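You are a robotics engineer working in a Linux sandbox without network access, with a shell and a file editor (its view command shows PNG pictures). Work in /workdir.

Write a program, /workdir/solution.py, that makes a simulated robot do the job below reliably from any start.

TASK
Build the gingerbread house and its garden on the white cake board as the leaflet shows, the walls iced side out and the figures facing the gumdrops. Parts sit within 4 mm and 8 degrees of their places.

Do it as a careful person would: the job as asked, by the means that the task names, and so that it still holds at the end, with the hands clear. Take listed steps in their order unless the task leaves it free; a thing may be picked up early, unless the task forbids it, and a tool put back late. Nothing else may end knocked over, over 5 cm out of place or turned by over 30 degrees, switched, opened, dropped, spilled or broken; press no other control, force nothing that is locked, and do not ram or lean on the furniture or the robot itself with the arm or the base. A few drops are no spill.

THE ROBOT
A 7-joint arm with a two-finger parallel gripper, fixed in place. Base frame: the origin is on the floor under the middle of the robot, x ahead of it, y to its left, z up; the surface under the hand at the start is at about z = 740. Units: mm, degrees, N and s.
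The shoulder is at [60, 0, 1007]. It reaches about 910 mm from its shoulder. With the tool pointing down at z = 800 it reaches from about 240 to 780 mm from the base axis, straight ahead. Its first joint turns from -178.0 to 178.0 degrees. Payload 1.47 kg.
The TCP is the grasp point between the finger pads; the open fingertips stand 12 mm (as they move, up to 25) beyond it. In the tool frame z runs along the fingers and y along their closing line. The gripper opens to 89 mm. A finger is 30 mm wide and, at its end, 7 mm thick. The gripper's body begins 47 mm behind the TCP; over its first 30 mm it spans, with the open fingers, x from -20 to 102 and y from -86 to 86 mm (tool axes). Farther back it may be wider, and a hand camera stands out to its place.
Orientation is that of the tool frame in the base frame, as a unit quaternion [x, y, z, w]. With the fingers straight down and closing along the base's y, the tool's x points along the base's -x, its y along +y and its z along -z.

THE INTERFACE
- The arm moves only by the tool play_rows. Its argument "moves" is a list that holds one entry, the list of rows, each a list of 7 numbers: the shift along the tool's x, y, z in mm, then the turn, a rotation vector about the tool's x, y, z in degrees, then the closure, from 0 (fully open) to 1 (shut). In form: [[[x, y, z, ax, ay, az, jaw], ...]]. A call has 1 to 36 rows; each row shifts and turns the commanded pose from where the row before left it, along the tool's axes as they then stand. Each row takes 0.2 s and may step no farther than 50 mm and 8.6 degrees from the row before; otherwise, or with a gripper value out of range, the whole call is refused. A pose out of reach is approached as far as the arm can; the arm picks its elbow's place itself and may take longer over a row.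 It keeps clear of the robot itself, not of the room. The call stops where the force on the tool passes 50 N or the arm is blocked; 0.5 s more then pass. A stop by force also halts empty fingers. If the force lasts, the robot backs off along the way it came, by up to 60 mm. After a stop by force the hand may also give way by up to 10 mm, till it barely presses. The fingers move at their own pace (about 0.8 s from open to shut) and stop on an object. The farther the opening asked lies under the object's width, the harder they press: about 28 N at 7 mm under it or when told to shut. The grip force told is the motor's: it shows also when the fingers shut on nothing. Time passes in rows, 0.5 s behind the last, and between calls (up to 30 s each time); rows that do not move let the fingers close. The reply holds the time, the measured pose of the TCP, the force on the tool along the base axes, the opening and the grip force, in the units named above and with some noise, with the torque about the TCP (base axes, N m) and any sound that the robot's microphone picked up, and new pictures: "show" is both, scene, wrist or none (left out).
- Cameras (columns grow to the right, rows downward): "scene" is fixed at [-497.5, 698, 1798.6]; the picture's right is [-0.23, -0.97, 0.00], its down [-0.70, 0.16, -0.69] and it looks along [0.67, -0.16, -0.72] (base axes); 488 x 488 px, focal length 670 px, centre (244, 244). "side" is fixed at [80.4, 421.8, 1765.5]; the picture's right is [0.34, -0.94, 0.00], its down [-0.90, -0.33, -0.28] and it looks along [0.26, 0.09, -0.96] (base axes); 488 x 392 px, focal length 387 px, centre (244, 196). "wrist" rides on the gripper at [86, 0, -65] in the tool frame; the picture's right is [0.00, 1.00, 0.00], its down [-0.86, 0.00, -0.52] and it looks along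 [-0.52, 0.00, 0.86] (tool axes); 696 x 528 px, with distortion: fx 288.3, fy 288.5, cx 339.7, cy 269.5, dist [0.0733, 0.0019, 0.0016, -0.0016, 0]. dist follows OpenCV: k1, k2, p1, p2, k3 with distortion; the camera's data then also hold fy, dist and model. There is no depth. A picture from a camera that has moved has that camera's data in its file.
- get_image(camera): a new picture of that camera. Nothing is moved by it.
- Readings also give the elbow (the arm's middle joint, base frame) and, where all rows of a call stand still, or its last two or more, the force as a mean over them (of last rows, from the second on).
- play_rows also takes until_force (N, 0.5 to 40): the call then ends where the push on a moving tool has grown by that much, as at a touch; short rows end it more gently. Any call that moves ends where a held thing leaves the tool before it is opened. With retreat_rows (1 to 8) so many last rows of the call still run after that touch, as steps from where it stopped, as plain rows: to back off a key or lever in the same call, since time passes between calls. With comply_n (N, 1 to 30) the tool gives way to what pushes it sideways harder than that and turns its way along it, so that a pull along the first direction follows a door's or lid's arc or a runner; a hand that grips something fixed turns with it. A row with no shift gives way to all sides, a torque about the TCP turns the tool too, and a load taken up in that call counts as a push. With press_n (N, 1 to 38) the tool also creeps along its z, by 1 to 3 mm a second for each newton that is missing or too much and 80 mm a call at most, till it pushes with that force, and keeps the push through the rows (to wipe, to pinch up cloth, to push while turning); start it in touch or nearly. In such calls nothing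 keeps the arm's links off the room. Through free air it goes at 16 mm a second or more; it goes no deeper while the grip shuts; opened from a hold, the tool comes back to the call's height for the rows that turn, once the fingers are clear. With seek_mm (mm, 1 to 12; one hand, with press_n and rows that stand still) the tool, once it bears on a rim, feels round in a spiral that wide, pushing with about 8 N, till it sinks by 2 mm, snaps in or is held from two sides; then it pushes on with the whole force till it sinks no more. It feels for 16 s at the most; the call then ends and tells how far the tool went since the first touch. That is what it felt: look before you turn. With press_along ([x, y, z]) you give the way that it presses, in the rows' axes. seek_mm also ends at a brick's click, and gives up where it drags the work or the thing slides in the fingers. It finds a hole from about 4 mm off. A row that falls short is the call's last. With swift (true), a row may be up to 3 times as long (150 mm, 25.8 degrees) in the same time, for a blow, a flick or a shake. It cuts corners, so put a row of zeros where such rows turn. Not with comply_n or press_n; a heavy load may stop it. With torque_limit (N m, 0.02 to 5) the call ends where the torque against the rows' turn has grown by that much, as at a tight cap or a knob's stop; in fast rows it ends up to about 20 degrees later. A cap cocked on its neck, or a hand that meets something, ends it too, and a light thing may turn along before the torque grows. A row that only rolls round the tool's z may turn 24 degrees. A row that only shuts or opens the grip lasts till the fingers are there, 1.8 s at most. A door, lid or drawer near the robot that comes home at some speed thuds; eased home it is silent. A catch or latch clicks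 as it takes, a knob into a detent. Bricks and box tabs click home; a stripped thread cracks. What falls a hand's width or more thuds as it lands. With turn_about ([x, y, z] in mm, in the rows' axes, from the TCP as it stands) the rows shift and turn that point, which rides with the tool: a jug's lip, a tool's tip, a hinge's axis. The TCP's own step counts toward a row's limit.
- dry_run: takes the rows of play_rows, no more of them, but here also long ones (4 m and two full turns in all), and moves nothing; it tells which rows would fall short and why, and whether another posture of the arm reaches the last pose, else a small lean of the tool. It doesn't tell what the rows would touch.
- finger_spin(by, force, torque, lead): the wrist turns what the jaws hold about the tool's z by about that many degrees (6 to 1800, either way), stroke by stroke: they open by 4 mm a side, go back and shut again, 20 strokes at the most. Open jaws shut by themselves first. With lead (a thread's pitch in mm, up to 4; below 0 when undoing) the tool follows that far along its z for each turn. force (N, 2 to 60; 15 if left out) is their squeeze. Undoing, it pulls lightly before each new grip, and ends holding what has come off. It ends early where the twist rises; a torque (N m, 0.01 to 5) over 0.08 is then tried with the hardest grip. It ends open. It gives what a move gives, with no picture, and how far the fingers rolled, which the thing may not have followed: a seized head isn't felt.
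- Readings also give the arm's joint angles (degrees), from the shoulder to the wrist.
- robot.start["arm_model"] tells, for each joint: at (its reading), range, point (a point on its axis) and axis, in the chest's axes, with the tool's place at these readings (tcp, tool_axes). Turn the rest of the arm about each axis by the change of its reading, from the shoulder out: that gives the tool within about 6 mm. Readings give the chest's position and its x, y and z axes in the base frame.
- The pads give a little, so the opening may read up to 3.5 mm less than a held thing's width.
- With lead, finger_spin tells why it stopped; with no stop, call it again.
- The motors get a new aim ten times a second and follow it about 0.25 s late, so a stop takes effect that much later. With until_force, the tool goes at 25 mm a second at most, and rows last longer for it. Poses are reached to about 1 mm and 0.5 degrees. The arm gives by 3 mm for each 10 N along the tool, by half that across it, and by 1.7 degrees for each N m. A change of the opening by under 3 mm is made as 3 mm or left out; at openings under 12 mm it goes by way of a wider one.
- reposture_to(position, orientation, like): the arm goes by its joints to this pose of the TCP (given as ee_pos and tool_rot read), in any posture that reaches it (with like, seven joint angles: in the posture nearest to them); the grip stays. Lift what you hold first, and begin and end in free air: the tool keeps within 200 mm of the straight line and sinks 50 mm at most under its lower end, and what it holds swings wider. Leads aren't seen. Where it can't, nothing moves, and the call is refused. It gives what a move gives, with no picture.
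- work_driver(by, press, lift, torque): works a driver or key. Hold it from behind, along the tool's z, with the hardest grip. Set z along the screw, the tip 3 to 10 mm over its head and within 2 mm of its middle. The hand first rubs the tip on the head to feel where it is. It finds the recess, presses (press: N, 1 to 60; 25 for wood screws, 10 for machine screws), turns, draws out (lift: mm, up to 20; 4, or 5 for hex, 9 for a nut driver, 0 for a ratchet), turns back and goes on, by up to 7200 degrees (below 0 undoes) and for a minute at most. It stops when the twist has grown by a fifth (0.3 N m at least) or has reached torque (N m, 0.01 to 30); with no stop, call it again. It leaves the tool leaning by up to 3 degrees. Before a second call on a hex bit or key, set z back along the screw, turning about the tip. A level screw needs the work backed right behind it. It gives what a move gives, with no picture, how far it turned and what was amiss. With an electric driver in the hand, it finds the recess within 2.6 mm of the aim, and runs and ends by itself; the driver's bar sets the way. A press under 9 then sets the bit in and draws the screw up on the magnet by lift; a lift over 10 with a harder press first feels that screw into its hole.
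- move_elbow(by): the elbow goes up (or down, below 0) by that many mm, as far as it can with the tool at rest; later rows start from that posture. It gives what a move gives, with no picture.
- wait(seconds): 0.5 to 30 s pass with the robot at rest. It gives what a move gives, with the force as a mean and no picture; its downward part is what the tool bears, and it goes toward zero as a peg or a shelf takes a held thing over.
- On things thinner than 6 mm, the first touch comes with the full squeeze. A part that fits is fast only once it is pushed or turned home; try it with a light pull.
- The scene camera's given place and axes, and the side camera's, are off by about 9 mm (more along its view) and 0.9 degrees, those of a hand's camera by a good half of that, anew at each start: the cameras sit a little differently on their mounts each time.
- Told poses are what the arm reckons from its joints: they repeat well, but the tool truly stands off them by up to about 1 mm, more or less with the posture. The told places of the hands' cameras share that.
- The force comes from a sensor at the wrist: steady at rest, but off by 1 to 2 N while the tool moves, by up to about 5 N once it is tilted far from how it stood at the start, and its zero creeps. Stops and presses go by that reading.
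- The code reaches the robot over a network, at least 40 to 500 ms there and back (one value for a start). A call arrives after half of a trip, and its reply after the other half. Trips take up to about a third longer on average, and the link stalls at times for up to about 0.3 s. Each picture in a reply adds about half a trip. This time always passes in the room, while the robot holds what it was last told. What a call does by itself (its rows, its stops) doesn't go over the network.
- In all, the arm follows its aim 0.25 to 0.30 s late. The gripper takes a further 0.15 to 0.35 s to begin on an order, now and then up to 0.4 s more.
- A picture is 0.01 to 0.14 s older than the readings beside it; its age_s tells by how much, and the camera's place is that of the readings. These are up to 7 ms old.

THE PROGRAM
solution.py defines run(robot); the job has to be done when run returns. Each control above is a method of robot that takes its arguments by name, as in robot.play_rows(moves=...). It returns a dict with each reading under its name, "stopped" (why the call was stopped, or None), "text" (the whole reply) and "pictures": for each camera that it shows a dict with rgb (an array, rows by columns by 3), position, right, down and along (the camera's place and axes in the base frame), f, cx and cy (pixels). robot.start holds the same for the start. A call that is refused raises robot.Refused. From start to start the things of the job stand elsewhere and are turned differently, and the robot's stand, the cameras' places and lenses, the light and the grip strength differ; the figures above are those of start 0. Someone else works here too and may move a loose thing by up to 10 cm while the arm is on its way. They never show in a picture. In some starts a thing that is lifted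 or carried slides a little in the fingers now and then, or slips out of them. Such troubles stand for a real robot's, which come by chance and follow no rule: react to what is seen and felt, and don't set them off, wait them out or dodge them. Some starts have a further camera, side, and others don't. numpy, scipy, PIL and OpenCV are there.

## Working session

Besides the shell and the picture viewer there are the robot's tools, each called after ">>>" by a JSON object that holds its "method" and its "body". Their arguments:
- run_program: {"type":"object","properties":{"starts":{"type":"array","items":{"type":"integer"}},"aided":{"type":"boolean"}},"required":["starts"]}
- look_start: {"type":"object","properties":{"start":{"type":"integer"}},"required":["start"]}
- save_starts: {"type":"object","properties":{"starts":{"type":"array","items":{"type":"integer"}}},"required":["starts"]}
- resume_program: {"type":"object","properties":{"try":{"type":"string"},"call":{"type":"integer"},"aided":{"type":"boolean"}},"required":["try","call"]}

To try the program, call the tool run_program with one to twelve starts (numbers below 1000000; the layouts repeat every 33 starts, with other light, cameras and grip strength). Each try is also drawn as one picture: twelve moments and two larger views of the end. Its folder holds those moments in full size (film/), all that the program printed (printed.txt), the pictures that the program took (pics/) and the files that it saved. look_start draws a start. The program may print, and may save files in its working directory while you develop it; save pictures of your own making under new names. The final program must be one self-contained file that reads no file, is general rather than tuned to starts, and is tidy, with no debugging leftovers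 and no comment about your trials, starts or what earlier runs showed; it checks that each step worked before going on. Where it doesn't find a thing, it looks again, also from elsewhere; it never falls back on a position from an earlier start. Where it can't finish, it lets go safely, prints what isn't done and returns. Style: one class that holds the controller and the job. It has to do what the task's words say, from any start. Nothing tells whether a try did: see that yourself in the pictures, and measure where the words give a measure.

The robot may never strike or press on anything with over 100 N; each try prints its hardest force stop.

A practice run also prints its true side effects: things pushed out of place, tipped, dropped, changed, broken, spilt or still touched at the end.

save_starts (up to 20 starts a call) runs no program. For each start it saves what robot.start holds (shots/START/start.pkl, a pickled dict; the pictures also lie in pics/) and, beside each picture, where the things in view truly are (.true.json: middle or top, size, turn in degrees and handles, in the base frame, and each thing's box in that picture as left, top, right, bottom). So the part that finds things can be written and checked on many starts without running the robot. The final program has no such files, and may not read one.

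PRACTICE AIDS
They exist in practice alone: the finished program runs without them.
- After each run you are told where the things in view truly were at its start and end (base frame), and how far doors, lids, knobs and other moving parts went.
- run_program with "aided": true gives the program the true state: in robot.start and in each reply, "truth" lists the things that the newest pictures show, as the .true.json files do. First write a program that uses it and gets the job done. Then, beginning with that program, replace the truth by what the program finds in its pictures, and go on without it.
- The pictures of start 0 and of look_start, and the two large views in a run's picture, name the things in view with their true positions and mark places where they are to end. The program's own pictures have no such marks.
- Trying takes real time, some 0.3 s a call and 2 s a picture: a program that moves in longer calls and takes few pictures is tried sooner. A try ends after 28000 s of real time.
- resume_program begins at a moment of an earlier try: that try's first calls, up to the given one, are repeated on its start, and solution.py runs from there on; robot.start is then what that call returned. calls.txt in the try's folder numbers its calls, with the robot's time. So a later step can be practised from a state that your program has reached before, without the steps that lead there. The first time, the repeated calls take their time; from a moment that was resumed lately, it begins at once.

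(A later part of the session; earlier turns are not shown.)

View /workdir/v/end0.png

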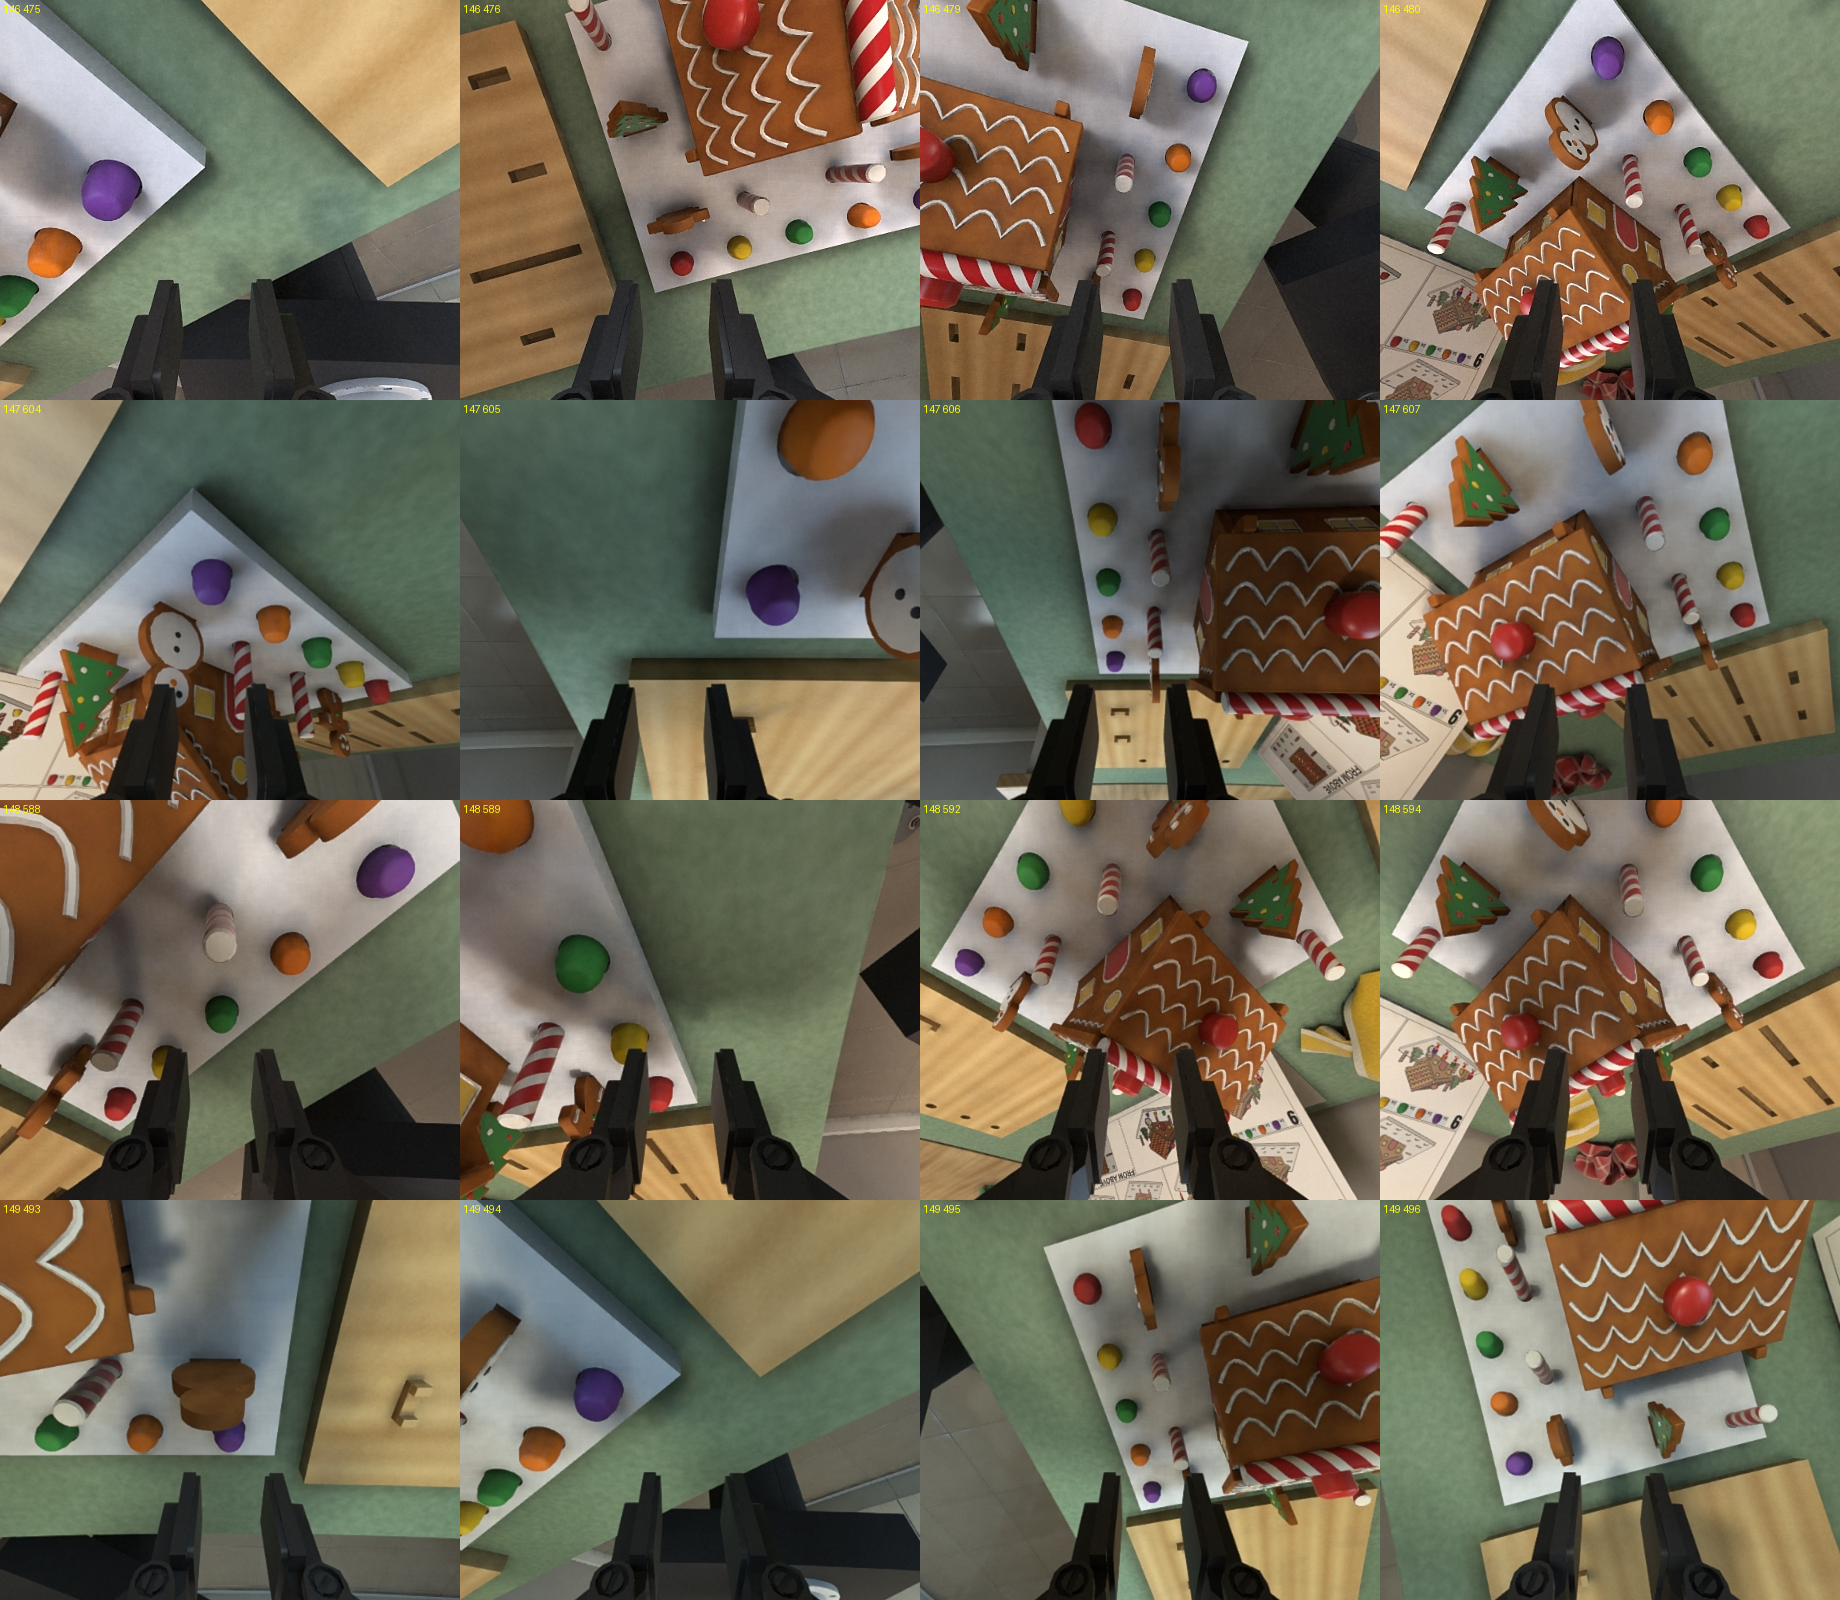

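View /workdir/v/end1.png

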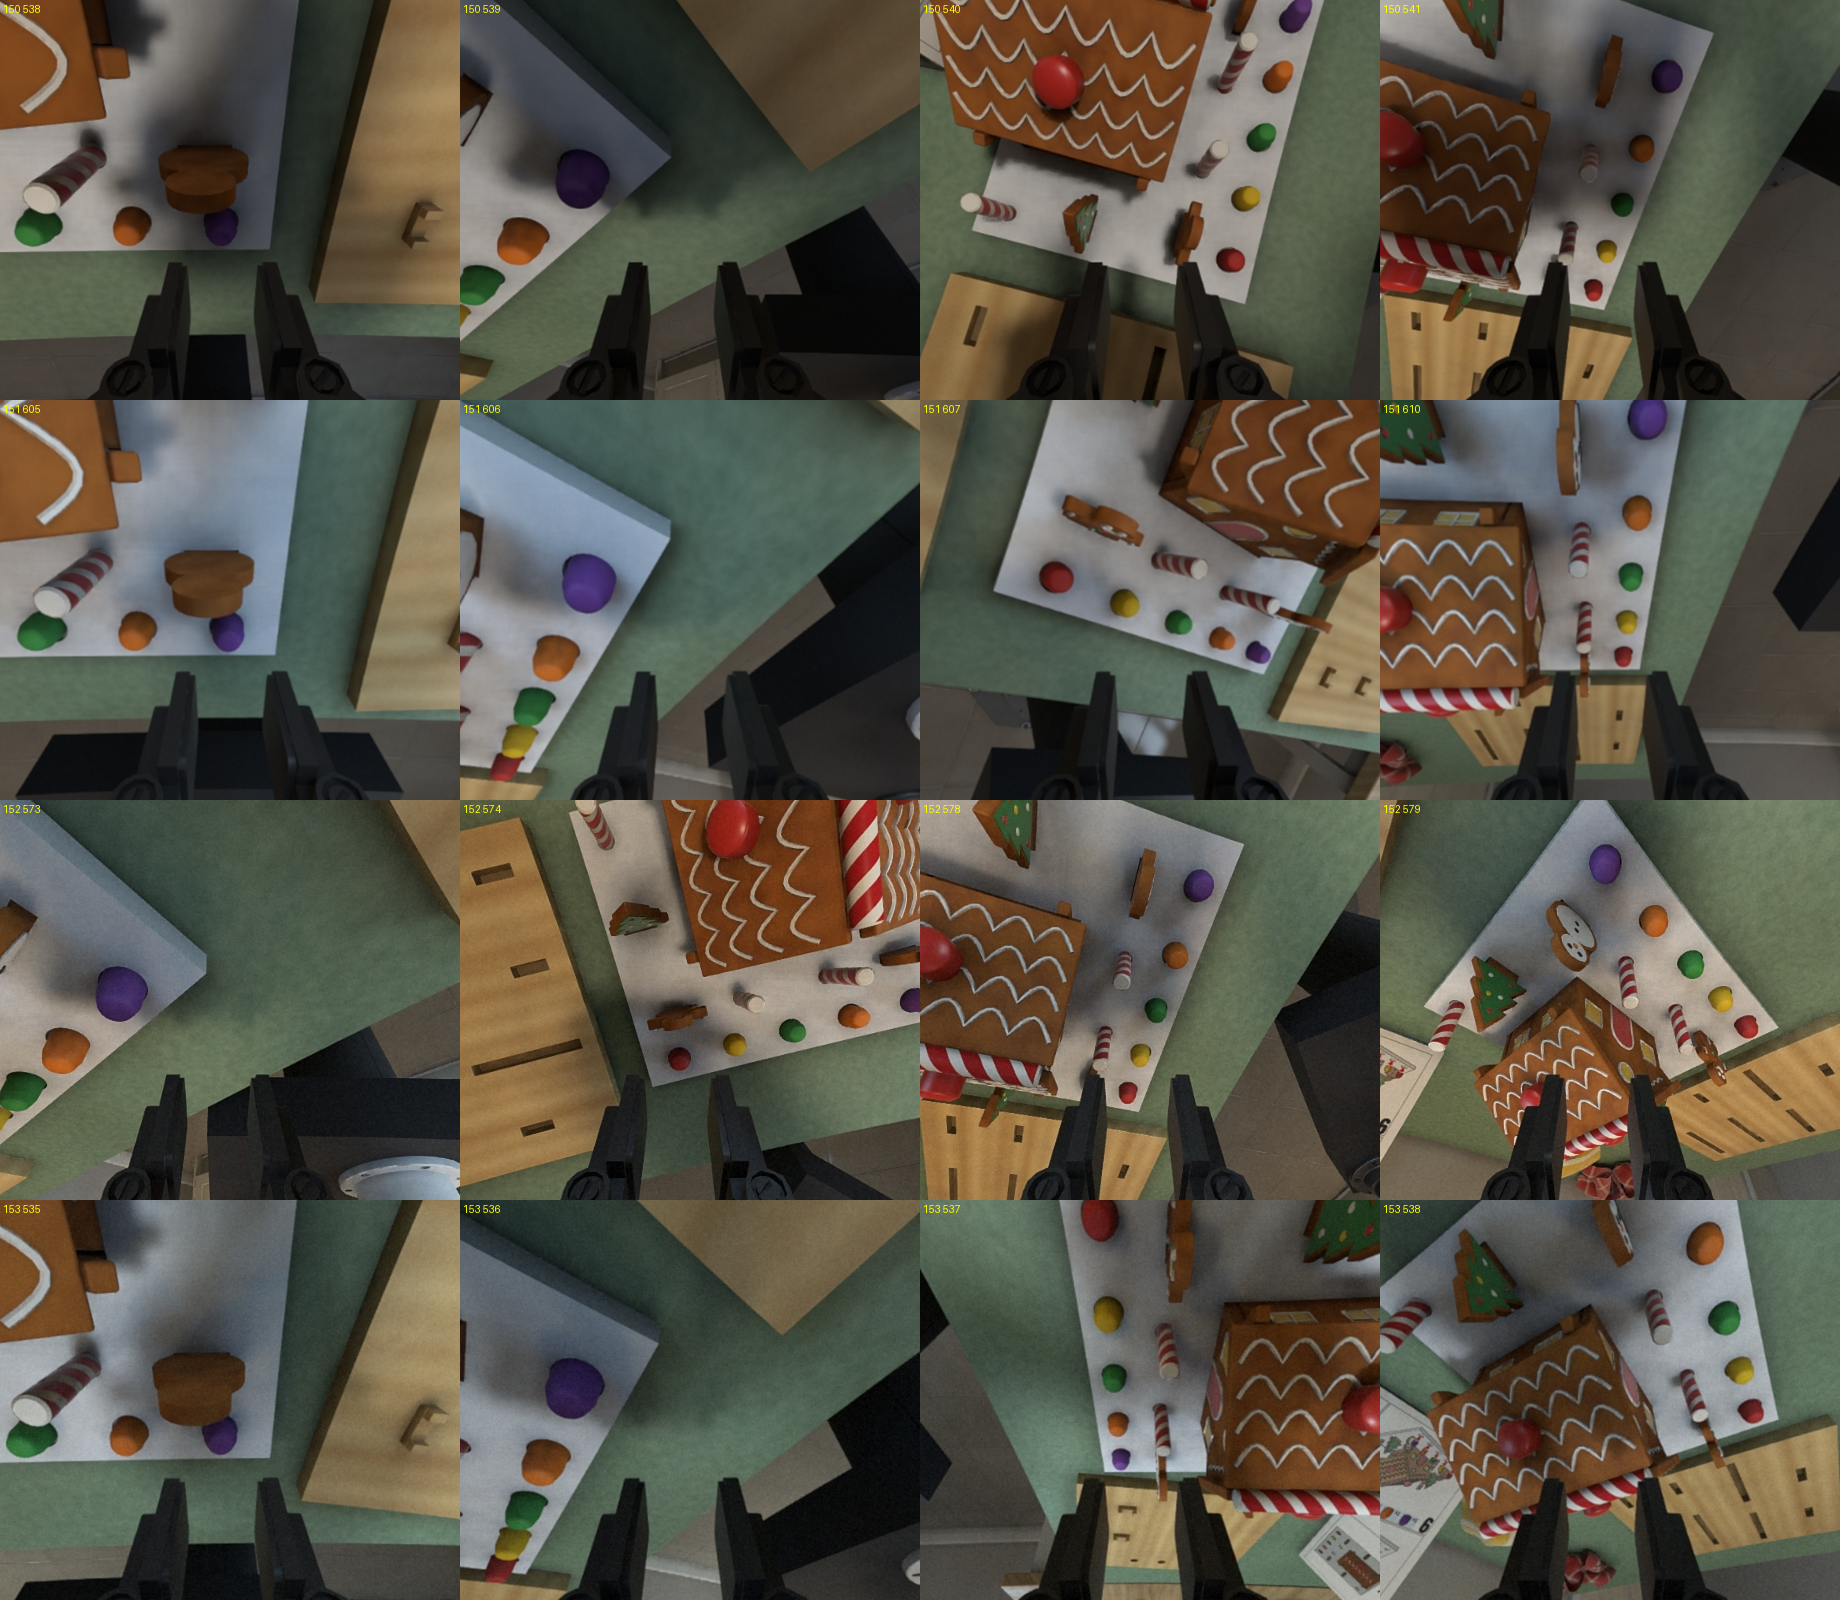

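View /workdir/v/end2.png

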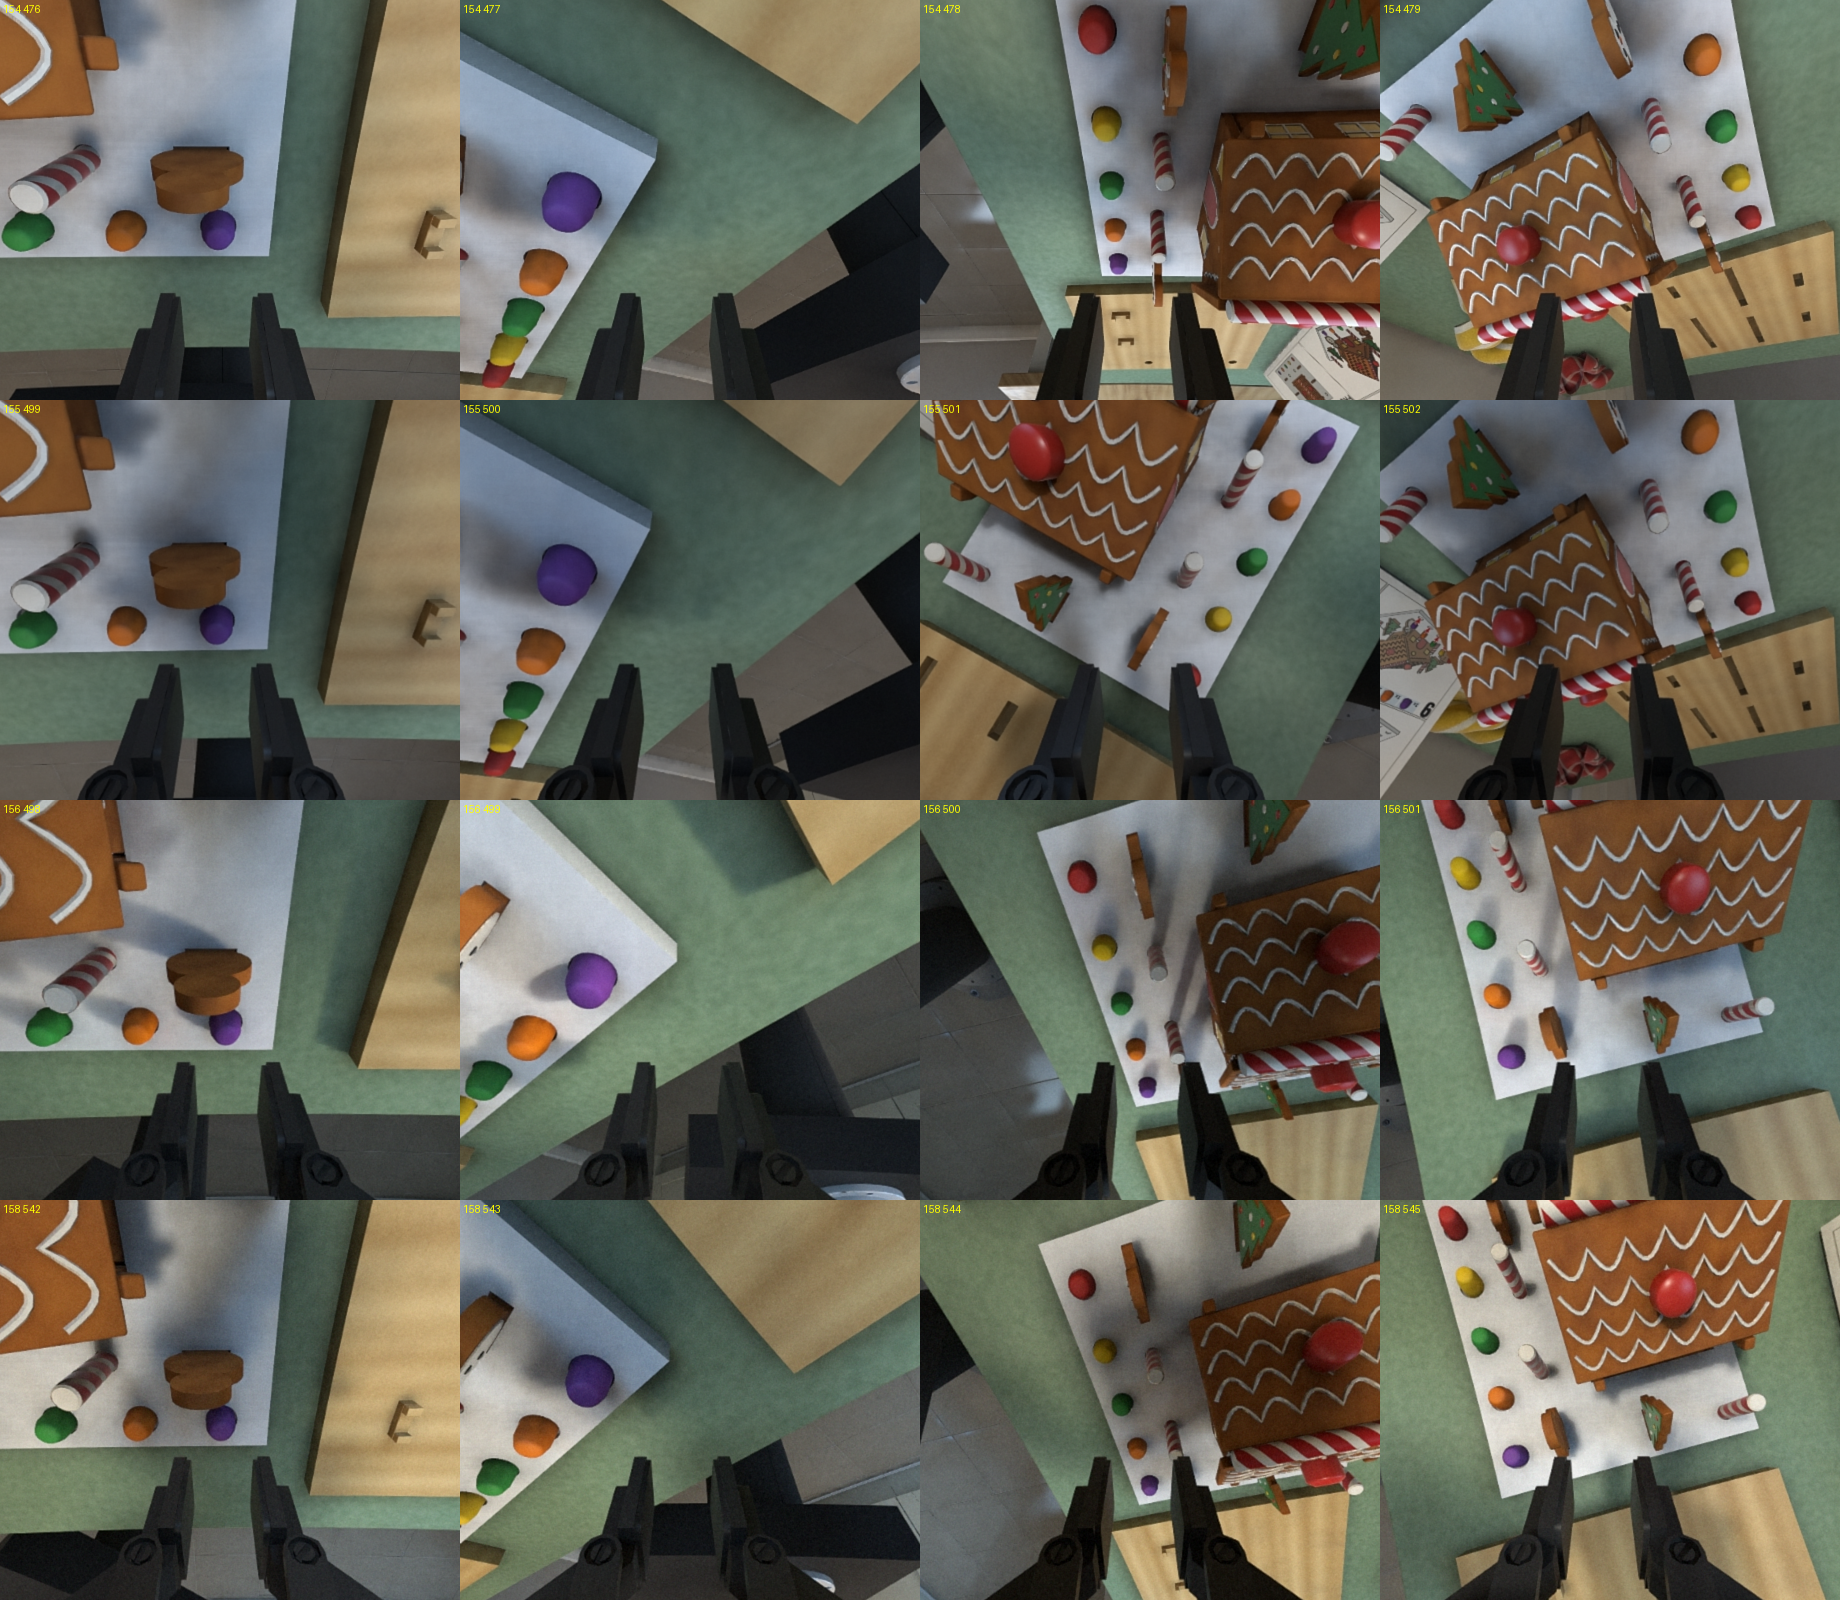

